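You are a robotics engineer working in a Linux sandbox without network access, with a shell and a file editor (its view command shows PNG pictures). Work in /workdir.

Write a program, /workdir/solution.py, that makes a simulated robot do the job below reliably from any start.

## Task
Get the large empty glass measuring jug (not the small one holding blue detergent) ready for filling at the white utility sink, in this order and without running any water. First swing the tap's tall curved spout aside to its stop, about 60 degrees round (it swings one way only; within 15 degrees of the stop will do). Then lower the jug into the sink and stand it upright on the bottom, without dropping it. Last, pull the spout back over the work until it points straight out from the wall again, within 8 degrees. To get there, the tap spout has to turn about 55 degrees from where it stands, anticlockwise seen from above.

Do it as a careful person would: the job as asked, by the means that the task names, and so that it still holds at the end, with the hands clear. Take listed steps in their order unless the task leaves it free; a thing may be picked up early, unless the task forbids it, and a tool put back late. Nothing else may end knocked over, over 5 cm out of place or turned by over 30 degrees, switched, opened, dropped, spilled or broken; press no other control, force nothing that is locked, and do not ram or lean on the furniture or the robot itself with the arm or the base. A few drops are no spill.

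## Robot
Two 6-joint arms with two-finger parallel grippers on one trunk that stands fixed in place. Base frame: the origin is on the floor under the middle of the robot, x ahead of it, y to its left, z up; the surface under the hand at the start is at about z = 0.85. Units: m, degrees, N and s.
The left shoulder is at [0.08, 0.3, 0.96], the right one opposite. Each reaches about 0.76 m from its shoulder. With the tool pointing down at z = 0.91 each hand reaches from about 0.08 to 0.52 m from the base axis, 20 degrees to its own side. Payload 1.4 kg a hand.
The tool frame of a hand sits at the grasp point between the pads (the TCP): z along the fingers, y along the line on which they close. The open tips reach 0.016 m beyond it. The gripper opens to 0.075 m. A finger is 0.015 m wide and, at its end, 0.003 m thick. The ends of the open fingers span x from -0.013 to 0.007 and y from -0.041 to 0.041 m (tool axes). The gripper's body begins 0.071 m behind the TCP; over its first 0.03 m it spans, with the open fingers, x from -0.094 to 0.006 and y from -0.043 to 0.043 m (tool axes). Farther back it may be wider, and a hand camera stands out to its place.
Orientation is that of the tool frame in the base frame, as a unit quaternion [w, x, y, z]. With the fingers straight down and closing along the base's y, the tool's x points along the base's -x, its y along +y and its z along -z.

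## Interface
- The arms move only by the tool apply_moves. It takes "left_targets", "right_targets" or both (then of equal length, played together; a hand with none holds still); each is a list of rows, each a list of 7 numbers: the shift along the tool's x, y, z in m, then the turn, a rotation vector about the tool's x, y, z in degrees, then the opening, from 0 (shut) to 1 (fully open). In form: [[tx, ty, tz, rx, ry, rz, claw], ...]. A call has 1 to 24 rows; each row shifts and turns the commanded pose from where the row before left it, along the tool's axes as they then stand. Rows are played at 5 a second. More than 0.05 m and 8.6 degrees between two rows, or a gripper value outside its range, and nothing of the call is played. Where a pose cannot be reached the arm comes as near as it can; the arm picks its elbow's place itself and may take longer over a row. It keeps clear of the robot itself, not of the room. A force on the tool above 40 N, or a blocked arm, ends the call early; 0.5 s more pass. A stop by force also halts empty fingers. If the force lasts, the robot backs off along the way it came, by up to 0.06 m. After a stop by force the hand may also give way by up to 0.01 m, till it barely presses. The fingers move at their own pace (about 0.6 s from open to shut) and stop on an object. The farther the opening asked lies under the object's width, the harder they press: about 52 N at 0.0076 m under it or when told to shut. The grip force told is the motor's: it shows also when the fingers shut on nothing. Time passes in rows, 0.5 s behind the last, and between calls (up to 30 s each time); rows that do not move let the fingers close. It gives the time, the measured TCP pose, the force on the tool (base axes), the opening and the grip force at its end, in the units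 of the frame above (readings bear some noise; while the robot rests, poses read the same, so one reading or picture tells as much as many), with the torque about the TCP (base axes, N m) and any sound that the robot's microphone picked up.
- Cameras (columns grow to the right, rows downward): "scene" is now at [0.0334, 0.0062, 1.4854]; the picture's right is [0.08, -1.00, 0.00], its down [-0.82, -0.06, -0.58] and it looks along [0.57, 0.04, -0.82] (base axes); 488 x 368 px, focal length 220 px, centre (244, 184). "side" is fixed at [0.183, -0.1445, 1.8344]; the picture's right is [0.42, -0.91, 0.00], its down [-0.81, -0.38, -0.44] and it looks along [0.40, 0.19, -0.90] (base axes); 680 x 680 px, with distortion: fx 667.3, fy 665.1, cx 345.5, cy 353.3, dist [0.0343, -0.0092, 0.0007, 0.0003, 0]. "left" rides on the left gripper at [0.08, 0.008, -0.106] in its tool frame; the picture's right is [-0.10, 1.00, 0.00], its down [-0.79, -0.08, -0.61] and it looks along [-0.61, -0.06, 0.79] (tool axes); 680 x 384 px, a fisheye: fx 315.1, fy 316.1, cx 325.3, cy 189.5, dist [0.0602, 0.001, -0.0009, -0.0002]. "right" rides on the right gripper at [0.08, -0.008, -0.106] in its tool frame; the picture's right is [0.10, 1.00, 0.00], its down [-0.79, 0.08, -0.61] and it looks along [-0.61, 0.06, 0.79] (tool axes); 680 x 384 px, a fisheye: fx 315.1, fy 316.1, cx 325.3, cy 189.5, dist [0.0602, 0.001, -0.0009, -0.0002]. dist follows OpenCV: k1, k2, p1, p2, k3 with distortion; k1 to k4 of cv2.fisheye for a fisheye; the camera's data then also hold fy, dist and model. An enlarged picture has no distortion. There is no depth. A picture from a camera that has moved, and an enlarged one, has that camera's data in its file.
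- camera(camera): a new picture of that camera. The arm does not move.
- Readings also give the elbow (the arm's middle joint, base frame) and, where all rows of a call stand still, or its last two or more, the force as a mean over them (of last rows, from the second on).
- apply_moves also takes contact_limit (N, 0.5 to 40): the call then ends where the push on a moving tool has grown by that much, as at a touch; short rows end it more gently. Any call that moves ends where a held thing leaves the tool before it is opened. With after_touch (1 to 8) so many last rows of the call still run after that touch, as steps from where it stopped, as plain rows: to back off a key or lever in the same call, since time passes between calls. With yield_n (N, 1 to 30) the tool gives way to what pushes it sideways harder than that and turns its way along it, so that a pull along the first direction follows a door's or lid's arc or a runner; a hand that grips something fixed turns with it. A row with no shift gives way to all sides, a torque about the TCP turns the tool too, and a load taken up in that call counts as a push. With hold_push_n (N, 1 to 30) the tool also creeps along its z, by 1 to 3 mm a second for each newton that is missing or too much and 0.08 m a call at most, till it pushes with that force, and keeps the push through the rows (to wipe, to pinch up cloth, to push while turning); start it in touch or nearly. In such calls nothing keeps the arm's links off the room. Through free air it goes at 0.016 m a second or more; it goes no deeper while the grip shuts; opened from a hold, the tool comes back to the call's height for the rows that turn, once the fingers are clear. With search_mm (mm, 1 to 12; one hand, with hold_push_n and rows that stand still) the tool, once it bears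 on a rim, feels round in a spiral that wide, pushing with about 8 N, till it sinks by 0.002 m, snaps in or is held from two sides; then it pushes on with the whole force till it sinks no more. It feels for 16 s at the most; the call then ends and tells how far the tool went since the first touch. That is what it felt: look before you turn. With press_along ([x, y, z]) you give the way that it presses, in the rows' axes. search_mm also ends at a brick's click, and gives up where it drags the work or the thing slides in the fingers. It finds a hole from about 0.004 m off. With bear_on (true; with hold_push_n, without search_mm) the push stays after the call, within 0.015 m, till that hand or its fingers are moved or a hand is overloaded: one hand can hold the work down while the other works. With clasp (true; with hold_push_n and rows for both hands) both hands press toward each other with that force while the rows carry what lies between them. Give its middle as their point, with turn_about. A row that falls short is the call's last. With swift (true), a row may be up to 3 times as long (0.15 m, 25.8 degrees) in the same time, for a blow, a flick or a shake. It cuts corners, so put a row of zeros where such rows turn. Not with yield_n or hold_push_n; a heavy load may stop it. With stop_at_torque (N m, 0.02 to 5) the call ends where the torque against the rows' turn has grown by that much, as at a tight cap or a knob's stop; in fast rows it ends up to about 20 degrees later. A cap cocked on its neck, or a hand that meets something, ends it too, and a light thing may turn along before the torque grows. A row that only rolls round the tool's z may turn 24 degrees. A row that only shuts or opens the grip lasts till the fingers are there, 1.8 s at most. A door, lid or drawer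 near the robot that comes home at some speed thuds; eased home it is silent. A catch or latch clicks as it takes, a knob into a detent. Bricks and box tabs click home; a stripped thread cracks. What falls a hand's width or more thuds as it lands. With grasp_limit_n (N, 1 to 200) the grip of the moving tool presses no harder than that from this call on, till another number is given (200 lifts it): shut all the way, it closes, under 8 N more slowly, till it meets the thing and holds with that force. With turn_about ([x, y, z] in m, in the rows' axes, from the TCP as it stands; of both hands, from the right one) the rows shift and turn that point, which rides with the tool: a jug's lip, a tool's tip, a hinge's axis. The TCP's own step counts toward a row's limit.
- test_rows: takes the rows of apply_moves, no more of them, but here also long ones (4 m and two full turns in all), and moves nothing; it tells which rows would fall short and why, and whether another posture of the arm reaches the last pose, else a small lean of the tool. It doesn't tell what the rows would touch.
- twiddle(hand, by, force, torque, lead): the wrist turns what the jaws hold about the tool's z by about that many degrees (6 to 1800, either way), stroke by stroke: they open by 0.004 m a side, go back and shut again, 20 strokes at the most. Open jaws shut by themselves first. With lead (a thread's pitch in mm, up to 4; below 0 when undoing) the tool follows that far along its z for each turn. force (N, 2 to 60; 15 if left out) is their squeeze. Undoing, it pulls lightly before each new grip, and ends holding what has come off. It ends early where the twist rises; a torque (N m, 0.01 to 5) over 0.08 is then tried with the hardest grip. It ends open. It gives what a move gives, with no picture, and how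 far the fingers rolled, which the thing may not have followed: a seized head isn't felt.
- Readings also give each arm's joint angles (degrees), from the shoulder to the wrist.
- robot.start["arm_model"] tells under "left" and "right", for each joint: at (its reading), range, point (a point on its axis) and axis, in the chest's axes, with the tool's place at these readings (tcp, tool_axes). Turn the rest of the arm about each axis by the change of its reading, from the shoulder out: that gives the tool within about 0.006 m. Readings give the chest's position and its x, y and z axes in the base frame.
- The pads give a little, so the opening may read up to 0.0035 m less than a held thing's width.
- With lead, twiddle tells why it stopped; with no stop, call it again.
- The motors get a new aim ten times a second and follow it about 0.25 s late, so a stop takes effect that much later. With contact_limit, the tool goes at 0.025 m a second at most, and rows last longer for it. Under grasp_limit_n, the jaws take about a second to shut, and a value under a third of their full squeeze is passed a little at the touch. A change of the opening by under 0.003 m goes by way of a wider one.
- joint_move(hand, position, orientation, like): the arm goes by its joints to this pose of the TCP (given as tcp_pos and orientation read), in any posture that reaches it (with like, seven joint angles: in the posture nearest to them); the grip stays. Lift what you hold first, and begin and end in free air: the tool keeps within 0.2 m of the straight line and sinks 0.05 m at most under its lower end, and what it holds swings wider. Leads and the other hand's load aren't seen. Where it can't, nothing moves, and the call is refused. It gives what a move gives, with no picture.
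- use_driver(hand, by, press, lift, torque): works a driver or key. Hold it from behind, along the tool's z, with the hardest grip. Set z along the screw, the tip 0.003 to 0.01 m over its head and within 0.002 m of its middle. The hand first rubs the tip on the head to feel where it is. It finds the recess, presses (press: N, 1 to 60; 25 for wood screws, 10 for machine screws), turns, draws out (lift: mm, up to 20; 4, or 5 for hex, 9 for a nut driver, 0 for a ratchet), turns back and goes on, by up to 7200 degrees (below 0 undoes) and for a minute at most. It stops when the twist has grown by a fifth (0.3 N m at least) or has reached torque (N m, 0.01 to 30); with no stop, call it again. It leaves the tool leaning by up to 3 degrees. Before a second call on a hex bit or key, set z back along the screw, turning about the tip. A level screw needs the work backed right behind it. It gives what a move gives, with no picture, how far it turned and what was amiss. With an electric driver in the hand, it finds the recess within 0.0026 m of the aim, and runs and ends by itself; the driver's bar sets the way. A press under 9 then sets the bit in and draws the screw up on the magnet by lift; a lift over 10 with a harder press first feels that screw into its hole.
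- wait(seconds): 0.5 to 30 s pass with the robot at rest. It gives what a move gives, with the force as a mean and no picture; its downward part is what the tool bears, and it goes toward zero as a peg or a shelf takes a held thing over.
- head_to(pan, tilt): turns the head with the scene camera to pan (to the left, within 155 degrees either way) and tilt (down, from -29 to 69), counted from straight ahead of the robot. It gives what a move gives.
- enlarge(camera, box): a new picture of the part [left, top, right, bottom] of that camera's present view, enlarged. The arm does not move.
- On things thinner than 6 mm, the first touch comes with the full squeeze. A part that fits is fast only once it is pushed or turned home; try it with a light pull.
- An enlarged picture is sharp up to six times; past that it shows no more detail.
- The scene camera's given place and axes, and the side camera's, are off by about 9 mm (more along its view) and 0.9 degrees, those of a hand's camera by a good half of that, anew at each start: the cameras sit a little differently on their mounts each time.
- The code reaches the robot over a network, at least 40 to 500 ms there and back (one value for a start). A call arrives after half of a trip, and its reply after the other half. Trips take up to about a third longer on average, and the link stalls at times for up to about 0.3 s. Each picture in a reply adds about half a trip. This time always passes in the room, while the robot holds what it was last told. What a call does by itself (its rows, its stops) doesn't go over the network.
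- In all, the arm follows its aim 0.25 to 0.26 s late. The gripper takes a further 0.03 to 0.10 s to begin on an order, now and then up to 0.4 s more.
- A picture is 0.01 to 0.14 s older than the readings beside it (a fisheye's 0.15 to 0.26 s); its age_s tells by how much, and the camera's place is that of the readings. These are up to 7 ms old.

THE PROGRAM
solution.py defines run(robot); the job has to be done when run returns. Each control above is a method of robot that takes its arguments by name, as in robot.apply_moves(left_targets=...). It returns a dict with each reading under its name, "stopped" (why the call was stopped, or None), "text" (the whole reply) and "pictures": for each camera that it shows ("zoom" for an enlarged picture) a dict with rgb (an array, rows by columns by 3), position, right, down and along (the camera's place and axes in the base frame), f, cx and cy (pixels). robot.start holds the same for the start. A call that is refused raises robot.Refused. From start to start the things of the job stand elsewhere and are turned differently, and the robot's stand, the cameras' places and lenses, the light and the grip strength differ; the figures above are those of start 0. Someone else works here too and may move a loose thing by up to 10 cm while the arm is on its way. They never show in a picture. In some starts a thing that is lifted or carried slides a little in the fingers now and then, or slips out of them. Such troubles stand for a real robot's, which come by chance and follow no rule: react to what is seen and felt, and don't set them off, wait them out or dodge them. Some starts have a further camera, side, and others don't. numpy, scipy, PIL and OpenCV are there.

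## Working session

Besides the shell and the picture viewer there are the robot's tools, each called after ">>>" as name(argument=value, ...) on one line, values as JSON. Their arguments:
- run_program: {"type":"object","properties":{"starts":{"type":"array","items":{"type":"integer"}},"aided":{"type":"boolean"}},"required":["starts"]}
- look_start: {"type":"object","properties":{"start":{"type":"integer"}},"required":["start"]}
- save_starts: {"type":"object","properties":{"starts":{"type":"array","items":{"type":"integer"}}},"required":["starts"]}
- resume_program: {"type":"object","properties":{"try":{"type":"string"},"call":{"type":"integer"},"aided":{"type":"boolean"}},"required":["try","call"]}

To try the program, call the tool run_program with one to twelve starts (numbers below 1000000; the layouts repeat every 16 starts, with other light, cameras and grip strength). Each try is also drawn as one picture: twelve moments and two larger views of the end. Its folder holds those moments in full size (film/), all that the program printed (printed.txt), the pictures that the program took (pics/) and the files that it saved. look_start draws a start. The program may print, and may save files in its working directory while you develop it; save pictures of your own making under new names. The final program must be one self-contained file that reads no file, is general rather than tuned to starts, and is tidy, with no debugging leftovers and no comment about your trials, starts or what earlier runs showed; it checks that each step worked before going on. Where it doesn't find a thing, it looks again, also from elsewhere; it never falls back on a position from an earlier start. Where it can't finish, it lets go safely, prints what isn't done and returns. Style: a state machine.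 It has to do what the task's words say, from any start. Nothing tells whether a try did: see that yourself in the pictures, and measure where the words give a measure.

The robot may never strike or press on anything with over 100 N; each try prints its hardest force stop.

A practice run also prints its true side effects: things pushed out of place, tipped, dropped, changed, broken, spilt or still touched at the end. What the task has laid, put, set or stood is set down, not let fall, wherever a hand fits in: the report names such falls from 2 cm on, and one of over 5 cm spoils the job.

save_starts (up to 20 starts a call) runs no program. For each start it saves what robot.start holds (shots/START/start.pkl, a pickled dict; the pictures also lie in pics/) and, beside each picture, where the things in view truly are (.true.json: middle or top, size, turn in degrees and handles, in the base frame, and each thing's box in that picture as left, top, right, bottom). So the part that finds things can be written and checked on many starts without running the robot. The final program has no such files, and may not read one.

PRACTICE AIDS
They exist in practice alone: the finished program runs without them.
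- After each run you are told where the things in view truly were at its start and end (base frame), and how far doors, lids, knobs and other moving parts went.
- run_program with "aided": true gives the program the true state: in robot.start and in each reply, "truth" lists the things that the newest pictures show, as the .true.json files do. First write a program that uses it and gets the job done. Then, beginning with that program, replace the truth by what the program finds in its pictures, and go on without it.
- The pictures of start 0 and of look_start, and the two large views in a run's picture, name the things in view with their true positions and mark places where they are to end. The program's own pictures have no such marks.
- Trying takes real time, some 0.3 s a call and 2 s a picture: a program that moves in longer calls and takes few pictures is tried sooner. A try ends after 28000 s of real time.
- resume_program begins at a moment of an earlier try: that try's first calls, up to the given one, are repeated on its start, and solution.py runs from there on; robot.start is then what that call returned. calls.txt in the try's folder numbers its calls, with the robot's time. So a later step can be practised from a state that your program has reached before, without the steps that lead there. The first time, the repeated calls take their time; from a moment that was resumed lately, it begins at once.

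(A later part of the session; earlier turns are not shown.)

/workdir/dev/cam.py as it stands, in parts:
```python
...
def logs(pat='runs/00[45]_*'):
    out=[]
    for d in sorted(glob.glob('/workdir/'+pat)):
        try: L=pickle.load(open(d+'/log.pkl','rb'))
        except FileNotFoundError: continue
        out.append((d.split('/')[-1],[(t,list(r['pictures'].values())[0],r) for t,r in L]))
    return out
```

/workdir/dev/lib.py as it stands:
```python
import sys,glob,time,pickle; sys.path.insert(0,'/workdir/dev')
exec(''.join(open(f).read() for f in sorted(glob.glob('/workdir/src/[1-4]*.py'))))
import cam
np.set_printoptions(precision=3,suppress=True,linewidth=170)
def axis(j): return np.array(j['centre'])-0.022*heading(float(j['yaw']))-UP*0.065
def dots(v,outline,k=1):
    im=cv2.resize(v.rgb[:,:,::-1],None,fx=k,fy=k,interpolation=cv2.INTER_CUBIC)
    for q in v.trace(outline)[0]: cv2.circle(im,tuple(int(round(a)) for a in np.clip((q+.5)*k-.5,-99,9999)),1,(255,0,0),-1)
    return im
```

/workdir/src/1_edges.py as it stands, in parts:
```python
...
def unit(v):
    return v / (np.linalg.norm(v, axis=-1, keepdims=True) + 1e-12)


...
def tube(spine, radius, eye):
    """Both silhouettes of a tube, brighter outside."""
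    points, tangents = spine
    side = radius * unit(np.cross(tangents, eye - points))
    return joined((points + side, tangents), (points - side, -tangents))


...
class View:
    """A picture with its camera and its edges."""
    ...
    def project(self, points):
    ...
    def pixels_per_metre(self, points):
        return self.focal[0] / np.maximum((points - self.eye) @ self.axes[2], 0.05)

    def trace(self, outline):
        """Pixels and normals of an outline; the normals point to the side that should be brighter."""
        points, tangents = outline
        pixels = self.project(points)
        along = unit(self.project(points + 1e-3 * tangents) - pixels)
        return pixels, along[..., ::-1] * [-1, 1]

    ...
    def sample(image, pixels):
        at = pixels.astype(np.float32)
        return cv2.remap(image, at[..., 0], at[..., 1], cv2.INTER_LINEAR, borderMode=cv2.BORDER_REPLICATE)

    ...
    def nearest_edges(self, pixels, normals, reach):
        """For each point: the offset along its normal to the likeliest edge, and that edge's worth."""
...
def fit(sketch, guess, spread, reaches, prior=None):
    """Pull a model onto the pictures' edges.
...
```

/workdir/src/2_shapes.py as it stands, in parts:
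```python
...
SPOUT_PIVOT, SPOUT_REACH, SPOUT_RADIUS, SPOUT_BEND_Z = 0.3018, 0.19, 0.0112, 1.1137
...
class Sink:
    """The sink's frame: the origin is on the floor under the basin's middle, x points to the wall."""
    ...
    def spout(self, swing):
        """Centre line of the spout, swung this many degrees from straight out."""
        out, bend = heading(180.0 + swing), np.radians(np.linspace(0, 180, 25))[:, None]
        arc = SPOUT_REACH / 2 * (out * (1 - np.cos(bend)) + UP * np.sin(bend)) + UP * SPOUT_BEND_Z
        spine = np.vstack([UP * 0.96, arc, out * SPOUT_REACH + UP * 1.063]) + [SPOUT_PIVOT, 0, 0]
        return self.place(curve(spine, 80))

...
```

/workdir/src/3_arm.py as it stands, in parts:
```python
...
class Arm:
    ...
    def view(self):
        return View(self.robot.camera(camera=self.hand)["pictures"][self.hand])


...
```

View /tmp/m.png

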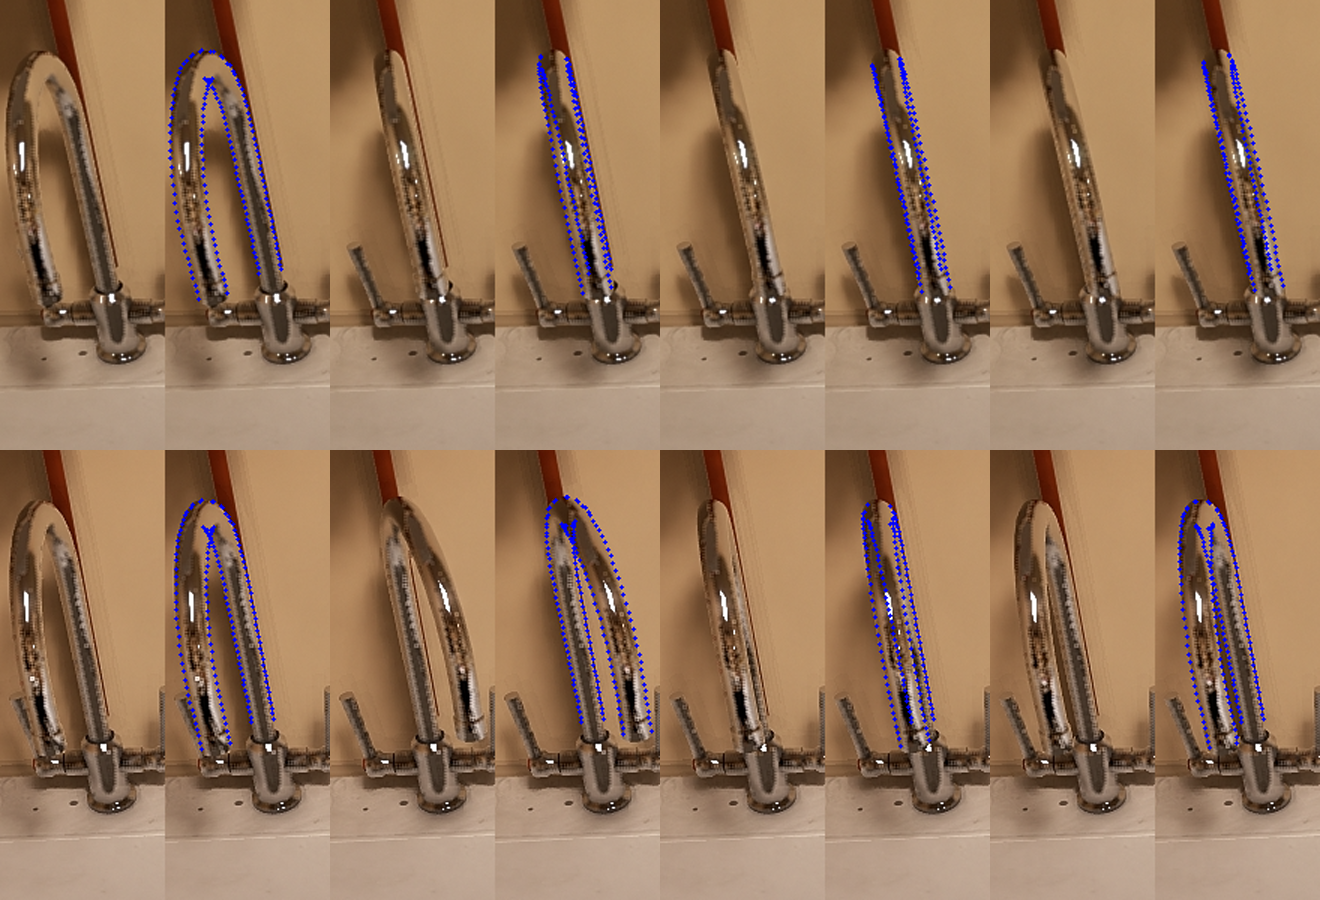

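```bash
cd /workdir && cat > /tmp/v3.py <<'EOF'
exec(open('dev/lib.py').read())
data=[]
for name, log in cam.logs('runs/00[678]*'):
    seen=set()
    for tag, pic, r in log:
        if 'look_at_spout' in tag and tag.startswith('close_up'):
            t=float(r['T']['tap spout']['now'])
            if t in seen: continue
            seen.add(t); data.append((name,t,View(pic,r['mount']),Sink(*r['sink'])))
def rough(view,sink,th,k):
    glitter = cv2.GaussianBlur(view.steepness ** 2 / (view.steepness ** 2 + (k * view.grain) ** 2), (0, 0), 1.0)
    def covered(swing):
        spine, cover = sink.spout(swing)[0], np.zeros(glitter.shape, np.uint8)
        for (u, v), scale in zip(view.project(spine), view.pixels_per_metre(spine)):
            cv2.circle(cover, (int(16 * u), int(16 * v)), int(16 * SPOUT_RADIUS * scale), 1, -1, shift=4)
        return (glitter[cover > 0] - th).sum()
    return max(np.arange(-12.0, 69.0, 0.5), key=covered)
def fs(view,sink,a):
    spine=sink.spout(a); pts=tube(spine,SPOUT_RADIUS,view.eye)[0]
    bare=np.linalg.norm(np.cross(unit(pts-view.eye)[:,None],spine[0]-view.eye),axis=-1).min(1)>0.9*SPOUT_RADIUS
    x,sh=fit(lambda x:[(view,tuple(p[bare] for p in tube(sink.spout(x[0]),SPOUT_RADIUS,view.eye)))],[a],[10],(4,3,2))
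    return x[0],sh[0]
for name,t,v,s in data:
    rs=[rough(v,s,th,k)-t for th,k in ((.3,2.5),(.45,2.5),(.55,2.5),(.3,4),(.4,4),(.3,6))]
    a,sh=fs(v,s,t+rs[4])
    print(f'{name:12s}{t:6.1f} g{v.grain:.4f}',np.array(rs),f'{a-t:5.1f} {sh:.2f}')
EOF
python3 /tmp/v3.py
```

```text
006_start13    0.0 g0.0062 [0.  0.  0.5 0.5 0.5 0.5]  -0.0 0.60
006_start13   19.3 g0.0062 [-0.3 -0.3 -0.3 -0.3 -0.3 -0.3]  -0.0 0.64
006_start13   32.5 g0.0062 [0. 0. 0. 0. 0. 0.]  -0.1 0.69
006_start13   55.4 g0.0064 [ 0.1  0.1  0.1 -0.4 -0.4 -0.4]  -0.2 0.77
006_start13    1.4 g0.0062 [-0.4 -0.4  0.1 -0.4  0.1  0.1]  -0.1 0.64
006_start2     0.0 g0.0057 [-0.5 -0.5 -0.5 -0.5 -0.5 -0.5]  -0.0 0.57
006_start2    60.0 g0.0060 [ 0.   0.   0.  -0.5 -0.5 -0.5]  -0.4 0.71
006_start2    13.5 g0.0057 [-1.  -1.  -0.5 -1.  -1.  -1. ]  -0.1 0.63
006_start2     9.3 g0.0057 [-0.3 -0.3 -0.3  0.7  0.7  0.7]  -0.0 0.58
006_start2     7.0 g0.0057 [-0.5 -0.5 -0.5 -0.5 -0.5 -1. ]  -0.1 0.56
006_start6     0.0 g0.0060 [0.  0.  0.5 0.5 0.5 0.5]  -0.2 0.65
006_start6    47.7 g0.0062 [-0.2 -0.2 -0.2 -0.2 -0.2 -0.2]  -0.3 0.76
006_start6    54.7 g0.0063 [ 0.3 -0.2 -0.2 -0.7 -0.2 -0.7]  -0.4 0.78
006_start6     2.6 g0.0060 [-0.1  0.4  0.4  0.4  0.4  0.4]  -0.2 0.66
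006_start7     0.0 g0.0058 [0. 0. 0. 0. 0. 0.]  -0.0 0.57
006_start7    58.7 g0.0060 [-0.2 -0.2 -0.2 -0.7 -0.7 -0.7]  -0.3 0.70
006_start7     7.9 g0.0058 [0.1 0.1 0.6 0.6 0.6 0.6]   0.0 0.57
006_start7     2.5 g0.0058 [-0.5 -0.5 -0.5 -0.5 -0.5 -0.5]  -0.0 0.51
007_start13    0.0 g0.0062 [0.  0.5 0.5 0.5 0.5 0.5]  -0.0 0.65
007_start13   54.4 g0.0064 [-0.4 -0.4 -0.4 -0.4 -0.4 -0.4]  -0.2 0.77
007_start13   -3.0 g0.0062 [0.5 0.5 0.5 0.5 0.5 0.5]  -0.1 0.61
007_start3     0.0 g0.0062 [-0.5 -0.5  0.  -0.5 -0.5 -0.5]   0.1 0.56
007_start3    56.8 g0.0064 [-0.3 -0.3 -0.3 -0.3 -0.3 -0.8]  -0.4 0.73
007_start3    -4.8 g0.0062 [-0.2 -0.2 -0.2 -0.2 -0.2 -0.2]   0.1 0.58
007_start6     0.0 g0.0060 [-0.5 -0.5 -0.5  0.5  0.5  0.5]  -0.2 0.69
007_start6    51.8 g0.0063 [-0.3 -0.3 -0.3 -0.3 -0.3 -0.3]  -0.3 0.77
007_start6    56.8 g0.0063 [-0.3 -0.3 -0.3 -0.3 -0.3 -0.8]  -0.4 0.79
007_start6    -5.6 g0.0060 [ 0.1  0.1  0.1 -0.4 -0.4 -0.4]  -0.3 0.67
008_start17    0.0 g0.0055 [-0.5 -0.5 -0.5 -0.5 -0.5 -0.5]  -0.1 0.57
008_start17   53.2 g0.0056 [-0.7 -0.7 -0.7 -0.7 -0.7 -0.7]  -0.5 0.72
008_start17   -0.2 g0.0055 [-0.3 -0.3 -0.3 -0.3 -0.3 -0.3]  -0.2 0.58
008_start20    0.0 g0.0056 [0.5 0.5 0.5 0.5 0.5 0.5]  -0.0 0.63
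008_start20   55.6 g0.0058 [-0.1 -0.1 -0.1 -0.1 -0.1 -0.1]  -0.3 0.78
008_start20    1.8 g0.0056 [-0.3  0.2  0.7  0.7  0.7  0.7]  -0.1 0.66
008_start21    0.0 g0.0058 [0. 0. 0. 0. 0. 0.]   0.0 0.57
008_start21   13.0 g0.0057 [-4.  -3.5 -3.  -3.5 -3.  -2.5]  -1.7 0.44
008_start21   15.1 g0.0057 [-6.6 -6.1 -5.6 -6.1 -5.6 -5.1]  -3.9 0.35
008_start21   15.8 g0.0057 [-7.3 -6.8 -6.3 -6.8 -6.3  0.7]  -7.2 0.35
008_start24    0.0 g0.0053 [-0.5 -0.5 -0.5 -0.5 -0.5 -0.5]  -0.3 0.68
008_start24   54.4 g0.0056 [ 0.1  0.1  0.1  0.1 -0.4 -0.9]  -0.4 0.78
008_start24    0.1 g0.0053 [-0.6 -0.6 -0.6 -0.6 -0.6 -0.6]  -0.2 0.65
008_start25    0.0 g0.0058 [0. 0. 0. 0. 0. 0.]  -0.3 0.67
008_start25   22.3 g0.0058 [-0.3 -0.3 -0.3 -0.3 -0.3 -0.3]  -0.3 0.71
008_start25   26.4 g0.0058 [-0.4 -0.4 -0.4 -0.4 -0.4 -0.4]  -0.3 0.72
008_start25   30.4 g0.0059 [-0.4 -0.4 -0.4 -0.4 -0.4 -0.4]  -0.4 0.75
008_start25   40.0 g0.0059 [-0.5 -0.5 -0.5 -0.5 -0.5 -0.5]  -0.4 0.76
008_start25   42.9 g0.0060 [-0.4 -0.4 -0.4 -0.4 -0.4 -0.4]  -0.4 0.79
008_start25   45.8 g0.0060 [-0.3 -0.3 -0.3 -0.3 -0.3 -0.3]  -0.4 0.77
008_start25   54.9 g0.0061 [ 0.1 -0.4 -0.4 -0.4 -0.4 -0.4]  -0.6 0.78
008_start25    9.3 g0.0058 [-2.8 -1.8 -1.3 -1.8 -1.3 -0.8]  -0.4 0.79
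008_start25    4.2 g0.0058 [-0.2 -0.2 -0.2 -0.2  0.3  0.8]  -0.2 0.70
008_start29    0.0 g0.0056 [0.5 0.5 0.5 0.5 0.5 0.5]  -0.1 0.62
008_start29   53.2 g0.0058 [-0.7 -0.7 -0.7 -0.7 -0.7 -0.7]  -0.3 0.75
008_start29   -1.9 g0.0056 [0.4 0.4 0.4 0.9 0.9 0.9]  -0.0 0.59
```

```bash
cd /workdir && cat > /tmp/v4.py <<'EOF'
exec(open('/tmp/v3.py').read().split('def rough')[0])
import matplotlib; matplotlib.use('Agg'); import matplotlib.pyplot as plt
def bare(view,sink,a):
    spine=sink.spout(a); o=tube(spine,SPOUT_RADIUS,view.eye)
    b=np.linalg.norm(np.cross(unit(o[0]-view.eye)[:,None],spine[0]-view.eye),axis=-1).min(1)>0.9*SPOUT_RADIUS
    return o[0][b],o[1][b]
A=np.arange(-10,66,1.0)
sel=[d for d in data if 4<d[1]<23]+data[:1]+[d for d in data if d[0]=='008_start21' and d[1]==0]+data[3:4]
fig,ax=plt.subplots(4,4,figsize=(13,9))
for (name,t,v,s),a_ in zip(sel,ax.flat):
    glitter = cv2.GaussianBlur(v.steepness ** 2 / (v.steepness ** 2 + (4 * v.grain) ** 2), (0, 0), 1.0)
    e=[v.nearest_edges(*v.trace(bare(v,s,a)),2)[1].mean() for a in A]
    g=[v.sample(glitter,v.project(s.spout(a)[0])[None])[0][40:].mean() for a in A]
    a_.plot(A,e,A,g,A,np.multiply(e,g)); a_.axvline(t,c='k'); a_.set_title(f'{name} {t}',fontsize=8)
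plt.tight_layout(); plt.savefig('/tmp/m.png',dpi=85)
EOF
python3 /tmp/v4.py
```

```text
Traceback (most recent call last):
  File "/tmp/v4.py", line 2, in <module>
    import matplotlib; matplotlib.use('Agg'); import matplotlib.pyplot as plt
    ^^^^^^^^^^^^^^^^^
ModuleNotFoundError: No module named 'matplotlib'
```

View /tmp/m.png

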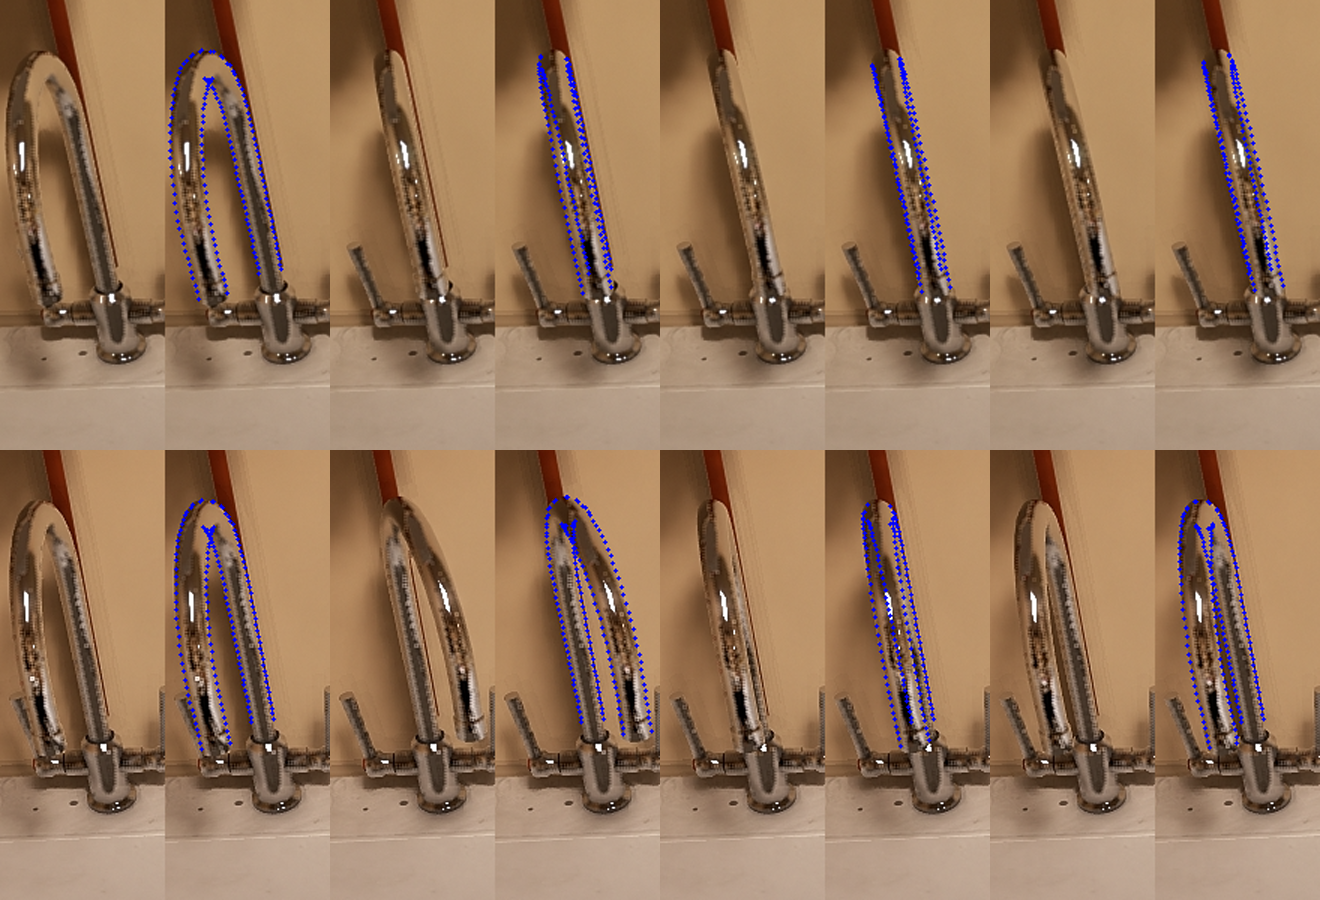

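```bash
cd /workdir && cat > /tmp/v4.py <<'EOF'
exec(open('/tmp/v3.py').read().split('def rough')[0])
def bare(view,sink,a):
    spine=sink.spout(a); o=tube(spine,SPOUT_RADIUS,view.eye)
    b=np.linalg.norm(np.cross(unit(o[0]-view.eye)[:,None],spine[0]-view.eye),axis=-1).min(1)>0.9*SPOUT_RADIUS
    return o[0][b],o[1][b]
A=np.arange(-10,66,1.0)
for name,t,v,s in data:
    t0=time.time()
    glitter = cv2.GaussianBlur(v.steepness ** 2 / (v.steepness ** 2 + (4 * v.grain) ** 2), (0, 0), 1.0)
    e=np.array([v.nearest_edges(*v.trace(bare(v,s,a)),2)[1].mean() for a in A])
    g=np.array([v.sample(glitter,v.project(s.spout(a)[0])[None])[0][40:].mean() for a in A])
    out=[]
    for sc in (e,g,e*g):
        far=abs(A-t)>3
        out.append(f'{A[sc.argmax()]-t:5.1f} {sc[~far].max():.2f}/{sc[far].max():.2f}')
    if t<24 and (t>3 or name[-1]=='1') or min(e[~far].max()/e[far].max(),9)<1.25: print(f'{name:12s}{t:6.1f}',' | '.join(out),f'{time.time()-t0:.2f}')
EOF
python3 /tmp/v4.py
```

```text
006_start13    0.0   7.0 0.71/0.75 |   0.0 0.80/0.72 |   0.0 0.52/0.51 0.07
006_start13   19.3  -0.3 0.72/0.65 |  -9.3 0.80/0.88 |  -0.3 0.52/0.51 0.07
006_start13    1.4   6.6 0.75/0.78 |   0.6 0.84/0.73 |   0.6 0.63/0.54 0.07
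006_start2     0.0   0.0 0.59/0.59 |  21.0 0.78/0.91 |  19.0 0.46/0.51 0.07
006_start2    13.5  -0.5 0.67/0.64 |   0.5 0.94/0.85 |   0.5 0.59/0.43 0.07
006_start2     9.3  -0.3 0.62/0.60 |  12.7 0.88/0.93 |  -0.3 0.52/0.44 0.07
006_start2     7.0  12.0 0.57/0.64 |  14.0 0.85/0.94 |  12.0 0.48/0.51 0.07
006_start6     0.0  10.0 0.67/0.77 |  15.0 0.85/0.91 |  10.0 0.57/0.59 0.07
006_start6    47.7  -0.7 0.78/0.62 | -36.7 0.88/0.91 |  -0.7 0.68/0.53 0.07
006_start6     2.6   7.4 0.71/0.84 |  12.4 0.87/0.89 |   7.4 0.61/0.63 0.07
006_start7     0.0  13.0 0.64/0.69 |  18.0 0.79/0.91 |  13.0 0.51/0.54 0.07
006_start7     7.9   7.1 0.72/0.79 |   0.1 0.88/0.82 |   0.1 0.62/0.49 0.07
006_start7     2.5  10.5 0.65/0.69 |  15.5 0.82/0.91 |  -0.5 0.53/0.50 0.07
007_start13    0.0   7.0 0.72/0.79 |   0.0 0.80/0.71 |   0.0 0.54/0.53 0.07
007_start13   54.4  -0.4 0.81/0.70 | -46.4 0.80/0.85 |  -0.4 0.63/0.52 0.07
007_start13   -3.0   9.0 0.63/0.82 |  14.0 0.78/0.78 |   9.0 0.49/0.57 0.07
007_start3     0.0  18.0 0.58/0.61 |  21.0 0.77/0.88 |   0.0 0.45/0.44 0.07
007_start3    -4.8  -0.2 0.62/0.60 |  23.8 0.73/0.88 |  22.8 0.45/0.46 0.07
007_start6     0.0   9.0 0.69/0.78 |  15.0 0.83/0.92 |  10.0 0.58/0.60 0.07
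007_start6    51.8  -0.8 0.79/0.65 | -40.8 0.83/0.91 |   0.2 0.65/0.56 0.07
007_start6    56.8  -0.8 0.81/0.65 | -45.8 0.84/0.91 |   0.2 0.66/0.57 0.07
007_start6    -5.6  17.6 0.71/0.73 |  18.6 0.80/0.91 |  16.6 0.57/0.61 0.07
008_start17    0.0  14.0 0.68/0.69 |  19.0 0.76/0.90 |  15.0 0.50/0.53 0.07
008_start17   -0.2  14.2 0.67/0.72 |  19.2 0.75/0.90 |  15.2 0.50/0.53 0.07
008_start20    0.0   9.0 0.66/0.82 |   0.0 0.86/0.82 |   9.0 0.57/0.63 0.07
008_start20    1.8   7.2 0.69/0.82 |   0.2 0.87/0.79 |   7.2 0.60/0.64 0.07
008_start21    0.0  14.0 0.68/0.70 |  18.0 0.78/0.91 |  14.0 0.53/0.53 0.07
008_start21   13.0   2.0 0.80/0.64 |   1.0 0.93/0.74 |   1.0 0.74/0.41 0.07
008_start21   15.1  -0.1 0.73/0.52 |   0.9 0.93/0.82 |  -0.1 0.62/0.39 0.07
008_start21   15.8   0.2 0.74/0.57 |   1.2 0.93/0.79 |   0.2 0.65/0.39 0.07
008_start24    0.0  12.0 0.68/0.78 |  15.0 0.84/0.89 |  10.0 0.57/0.59 0.07
008_start24    0.1   9.9 0.69/0.79 |  14.9 0.84/0.89 |   9.9 0.58/0.59 0.07
008_start25    0.0   9.0 0.69/0.77 |  15.0 0.84/0.90 |  -1.0 0.56/0.55 0.07
008_start25   22.3 -10.3 0.72/0.75 |  -8.3 0.85/0.90 | -11.3 0.54/0.63 0.07
008_start25   26.4 -17.4 0.75/0.77 | -12.4 0.85/0.89 | -16.4 0.55/0.59 0.07
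008_start25   30.4 -21.4 0.77/0.78 | -19.4 0.83/0.88 |  -0.4 0.59/0.58 0.07
008_start25   40.0  -1.0 0.80/0.74 | -26.0 0.85/0.89 |  -1.0 0.68/0.56 0.07
008_start25   42.9  -0.9 0.80/0.66 | -31.9 0.88/0.89 |  -0.9 0.70/0.54 0.07
008_start25   45.8  -0.8 0.80/0.66 | -34.8 0.87/0.89 |  -0.8 0.69/0.51 0.07
008_start25   54.9  -0.9 0.80/0.65 | -43.9 0.89/0.90 |  -0.9 0.70/0.51 0.07
008_start25    9.3   1.7 0.86/0.53 |   0.7 0.93/0.74 |   1.7 0.75/0.37 0.07
008_start25    4.2   6.8 0.76/0.83 |  -0.2 0.88/0.84 |  -0.2 0.64/0.61 0.07
008_start29    0.0   7.0 0.72/0.77 |   0.0 0.83/0.76 |   8.0 0.55/0.56 0.07
008_start29   53.2  -1.2 0.79/0.67 | -45.2 0.86/0.90 |  -0.2 0.65/0.45 0.07
008_start29   -1.9   6.9 0.65/0.75 |  -0.1 0.82/0.80 |   9.9 0.53/0.54 0.07
```

```bash
cd /workdir && cat > /tmp/v5.py <<'EOF'
exec(open('/tmp/v3.py').read().split('def rough')[0])
def bare(view,sink,a):
    spine=sink.spout(a); o=tube(spine,SPOUT_RADIUS,view.eye)
    b=np.linalg.norm(np.cross(unit(o[0]-view.eye)[:,None],spine[0]-view.eye),axis=-1).min(1)>0.9*SPOUT_RADIUS
    return o[0][b],o[1][b]
A=np.arange(-10,66,0.5)
R=[]
for name,t,v,s in data:
    gl = [cv2.GaussianBlur(v.steepness ** 2 / (v.steepness ** 2 + (k * v.grain) ** 2), (0, 0), 1.0) for k in (2.5,4,6)]
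    rows=[]
    for a in A:
        w=v.nearest_edges(*v.trace(bare(v,s,a)),1.5)[1]
        spine, cover = s.spout(a)[0], np.zeros(gl[0].shape, np.uint8)
        for (u, vv), scale in zip(v.project(spine), v.pixels_per_metre(spine)):
            cv2.circle(cover, (int(16 * u), int(16 * vv)), int(16 * SPOUT_RADIUS * scale), 1, -1, shift=4)
        rows.append([w.sum(),len(w),cover.sum()]+[g[cover>0].sum() for g in gl])
    R.append((name,t,np.array(rows,float)))
pickle.dump(R,open('/tmp/R.pkl','wb'))
def ev(f,label,verbose=False):
    errs=[];mar=[]
    for name,t,r in R:
        sc=f(r); far=abs(A-t)>2.6
        errs.append(A[sc.argmax()]-t); mar.append((sc[~far].max()-sc[far].max()))
    errs=np.abs(errs); mar=np.array(mar)
    print(label,'maxerr',errs.max().round(1),'n>1.5',(errs>1.5).sum(),'worst margins',np.sort(mar)[:4],[ (R[i][0][4:],R[i][1]) for i in np.argsort(mar)[:3]])
for tau in (.2,.3,.35,.4,.45): ev(lambda r:r[:,0]-tau*r[:,1],f'edge {tau}')
for tau in (.3,.4,.5):
  for k,th in ((3,.3),(4,.3),(4,.4),(5,.3)):
    for lam in (.02,.05): ev(lambda r:r[:,0]-tau*r[:,1]+lam*(r[:,k]-th*r[:,2]),f'{tau} k{k} th{th} lam{lam}')
print(R[0][2][20])
EOF
python3 /tmp/v5.py
```

```text
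edge 0.2 maxerr 13.0 n>1.5 13 worst margins [-9.655 -8.987 -8.102 -6.89 ] [('start25', 4.2), ('start7', 7.9), ('start13', -3.0)]
edge 0.3 maxerr 13.0 n>1.5 16 worst margins [-11.055 -10.402  -9.687  -8.39 ] [('start25', 4.2), ('start13', -3.0), ('start7', 7.9)]
edge 0.35 maxerr 13.0 n>1.5 17 worst margins [-11.755 -11.552 -10.037  -9.14 ] [('start25', 4.2), ('start13', -3.0), ('start7', 7.9)]
edge 0.4 maxerr 15.5 n>1.5 21 worst margins [-12.702 -12.455 -10.387  -9.89 ] [('start13', -3.0), ('start25', 4.2), ('start7', 7.9)]
edge 0.45 maxerr 17.1 n>1.5 22 worst margins [-13.852 -13.155 -11.877 -10.106] [('start13', -3.0), ('start25', 4.2), ('start7', 7.9)]
0.3 k3 th0.3 lam0.02 maxerr 2.2 n>1.5 2 worst margins [13.291 14.85  14.993 15.18 ] [('start13', -3.0), ('start21', 13.0), ('start7', 7.9)]
0.3 k3 th0.3 lam0.05 maxerr 2.0 n>1.5 1 worst margins [ 1.273  2.207  4.393 12.708] [('start21', 13.0), ('start21', 15.8), ('start21', 15.1)]
0.3 k4 th0.3 lam0.02 maxerr 2.2 n>1.5 2 worst margins [11.193 12.34  13.077 14.746] [('start7', 7.9), ('start25', 4.2), ('start13', 0.0)]
0.3 k4 th0.3 lam0.05 maxerr 2.2 n>1.5 2 worst margins [20.388 21.477 22.293 22.966] [('start21', 13.0), ('start21', 15.8), ('start21', 15.1)]
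0.3 k4 th0.4 lam0.02 maxerr 2.2 n>1.5 2 worst margins [ 6.883  7.786  8.595 10.479] [('start7', 7.9), ('start25', 4.2), ('start13', 0.0)]
0.3 k4 th0.4 lam0.05 maxerr 2.2 n>1.5 2 worst margins [24.188 24.309 24.722 26.73 ] [('start20', 1.8), ('start13', -3.0), ('start2', 9.3)]
0.3 k5 th0.3 lam0.02 maxerr 2.2 n>1.5 2 worst margins [ 6.77   8.121  8.454 10.443] [('start7', 7.9), ('start25', 4.2), ('start13', 0.0)]
0.3 k5 th0.3 lam0.05 maxerr 2.2 n>1.5 2 worst margins [24.032 24.48  25.987 26.179] [('start20', 1.8), ('start2', 9.3), ('start29', 0.0)]
0.4 k3 th0.3 lam0.02 maxerr 2.2 n>1.5 2 worst margins [10.891 11.88  14.293 14.416] [('start13', -3.0), ('start20', 0.0), ('start7', 7.9)]
0.4 k3 th0.3 lam0.05 maxerr 2.0 n>1.5 1 worst margins [ 2.407  3.073  5.093 14.945] [('start21', 15.8), ('start21', 13.0), ('start21', 15.1)]
0.4 k4 th0.3 lam0.02 maxerr 2.2 n>1.5 2 worst margins [10.493 10.94  11.577 12.346] [('start7', 7.9), ('start25', 4.2), ('start13', 0.0)]
0.4 k4 th0.3 lam0.05 maxerr 2.0 n>1.5 1 worst margins [21.235 22.188 22.993 23.062] [('start21', 15.8), ('start21', 13.0), ('start21', 15.1)]
0.4 k4 th0.4 lam0.02 maxerr 2.2 n>1.5 2 worst margins [6.183 6.386 7.095 8.179] [('start7', 7.9), ('start25', 4.2), ('start13', 0.0)]
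0.4 k4 th0.4 lam0.05 maxerr 2.2 n>1.5 2 worst margins [22.422 22.688 23.509 23.53 ] [('start2', 9.3), ('start20', 1.8), ('start13', -3.0)]
0.4 k5 th0.3 lam0.02 maxerr 2.2 n>1.5 2 worst margins [6.07  6.721 6.954 8.143] [('start7', 7.9), ('start25', 4.2), ('start13', 0.0)]
0.4 k5 th0.3 lam0.05 maxerr 2.2 n>1.5 2 worst margins [22.18  22.732 22.787 23.204] [('start2', 9.3), ('start20', 1.8), ('start29', 0.0)]
0.5 k3 th0.3 lam0.02 maxerr 2.2 n>1.5 2 worst margins [ 8.491  8.58  11.069 12.785] [('start13', -3.0), ('start20', 0.0), ('start7', 7.9)]
0.5 k3 th0.3 lam0.05 maxerr 2.0 n>1.5 1 worst margins [ 2.607  4.873  5.793 16.245] [('start21', 15.8), ('start21', 13.0), ('start21', 15.1)]
0.5 k4 th0.3 lam0.02 maxerr 2.2 n>1.5 2 worst margins [ 7.289  9.54   9.946 10.077] [('start7', 7.9), ('start25', 4.2), ('start13', -3.0)]
0.5 k4 th0.3 lam0.05 maxerr 2.0 n>1.5 1 worst margins [20.076 21.141 21.642 21.898] [('start21', 15.8), ('start21', 15.1), ('start2', 9.3)]
0.5 k4 th0.4 lam0.02 maxerr 2.5 n>1.5 4 worst margins [2.957 4.986 5.595 5.879] [('start7', 7.9), ('start25', 4.2), ('start13', 0.0)]
0.5 k4 th0.4 lam0.05 maxerr 2.0 n>1.5 1 worst margins [19.088 20.04  20.122 20.33 ] [('start13', 0.0), ('start13', 0.0), ('start2', 9.3)]
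0.5 k5 th0.3 lam0.02 maxerr 2.5 n>1.5 5 worst margins [2.91  5.321 5.837 5.843] [('start7', 7.9), ('start25', 4.2), ('start13', 0.0)]
0.5 k5 th0.3 lam0.05 maxerr 2.0 n>1.5 1 worst margins [18.104 18.906 19.587 19.88 ] [('start13', 0.0), ('start13', 0.0), ('start29', 0.0)]
[  80.237  134.    5763.    5018.113 4527.233 3940.304]
```

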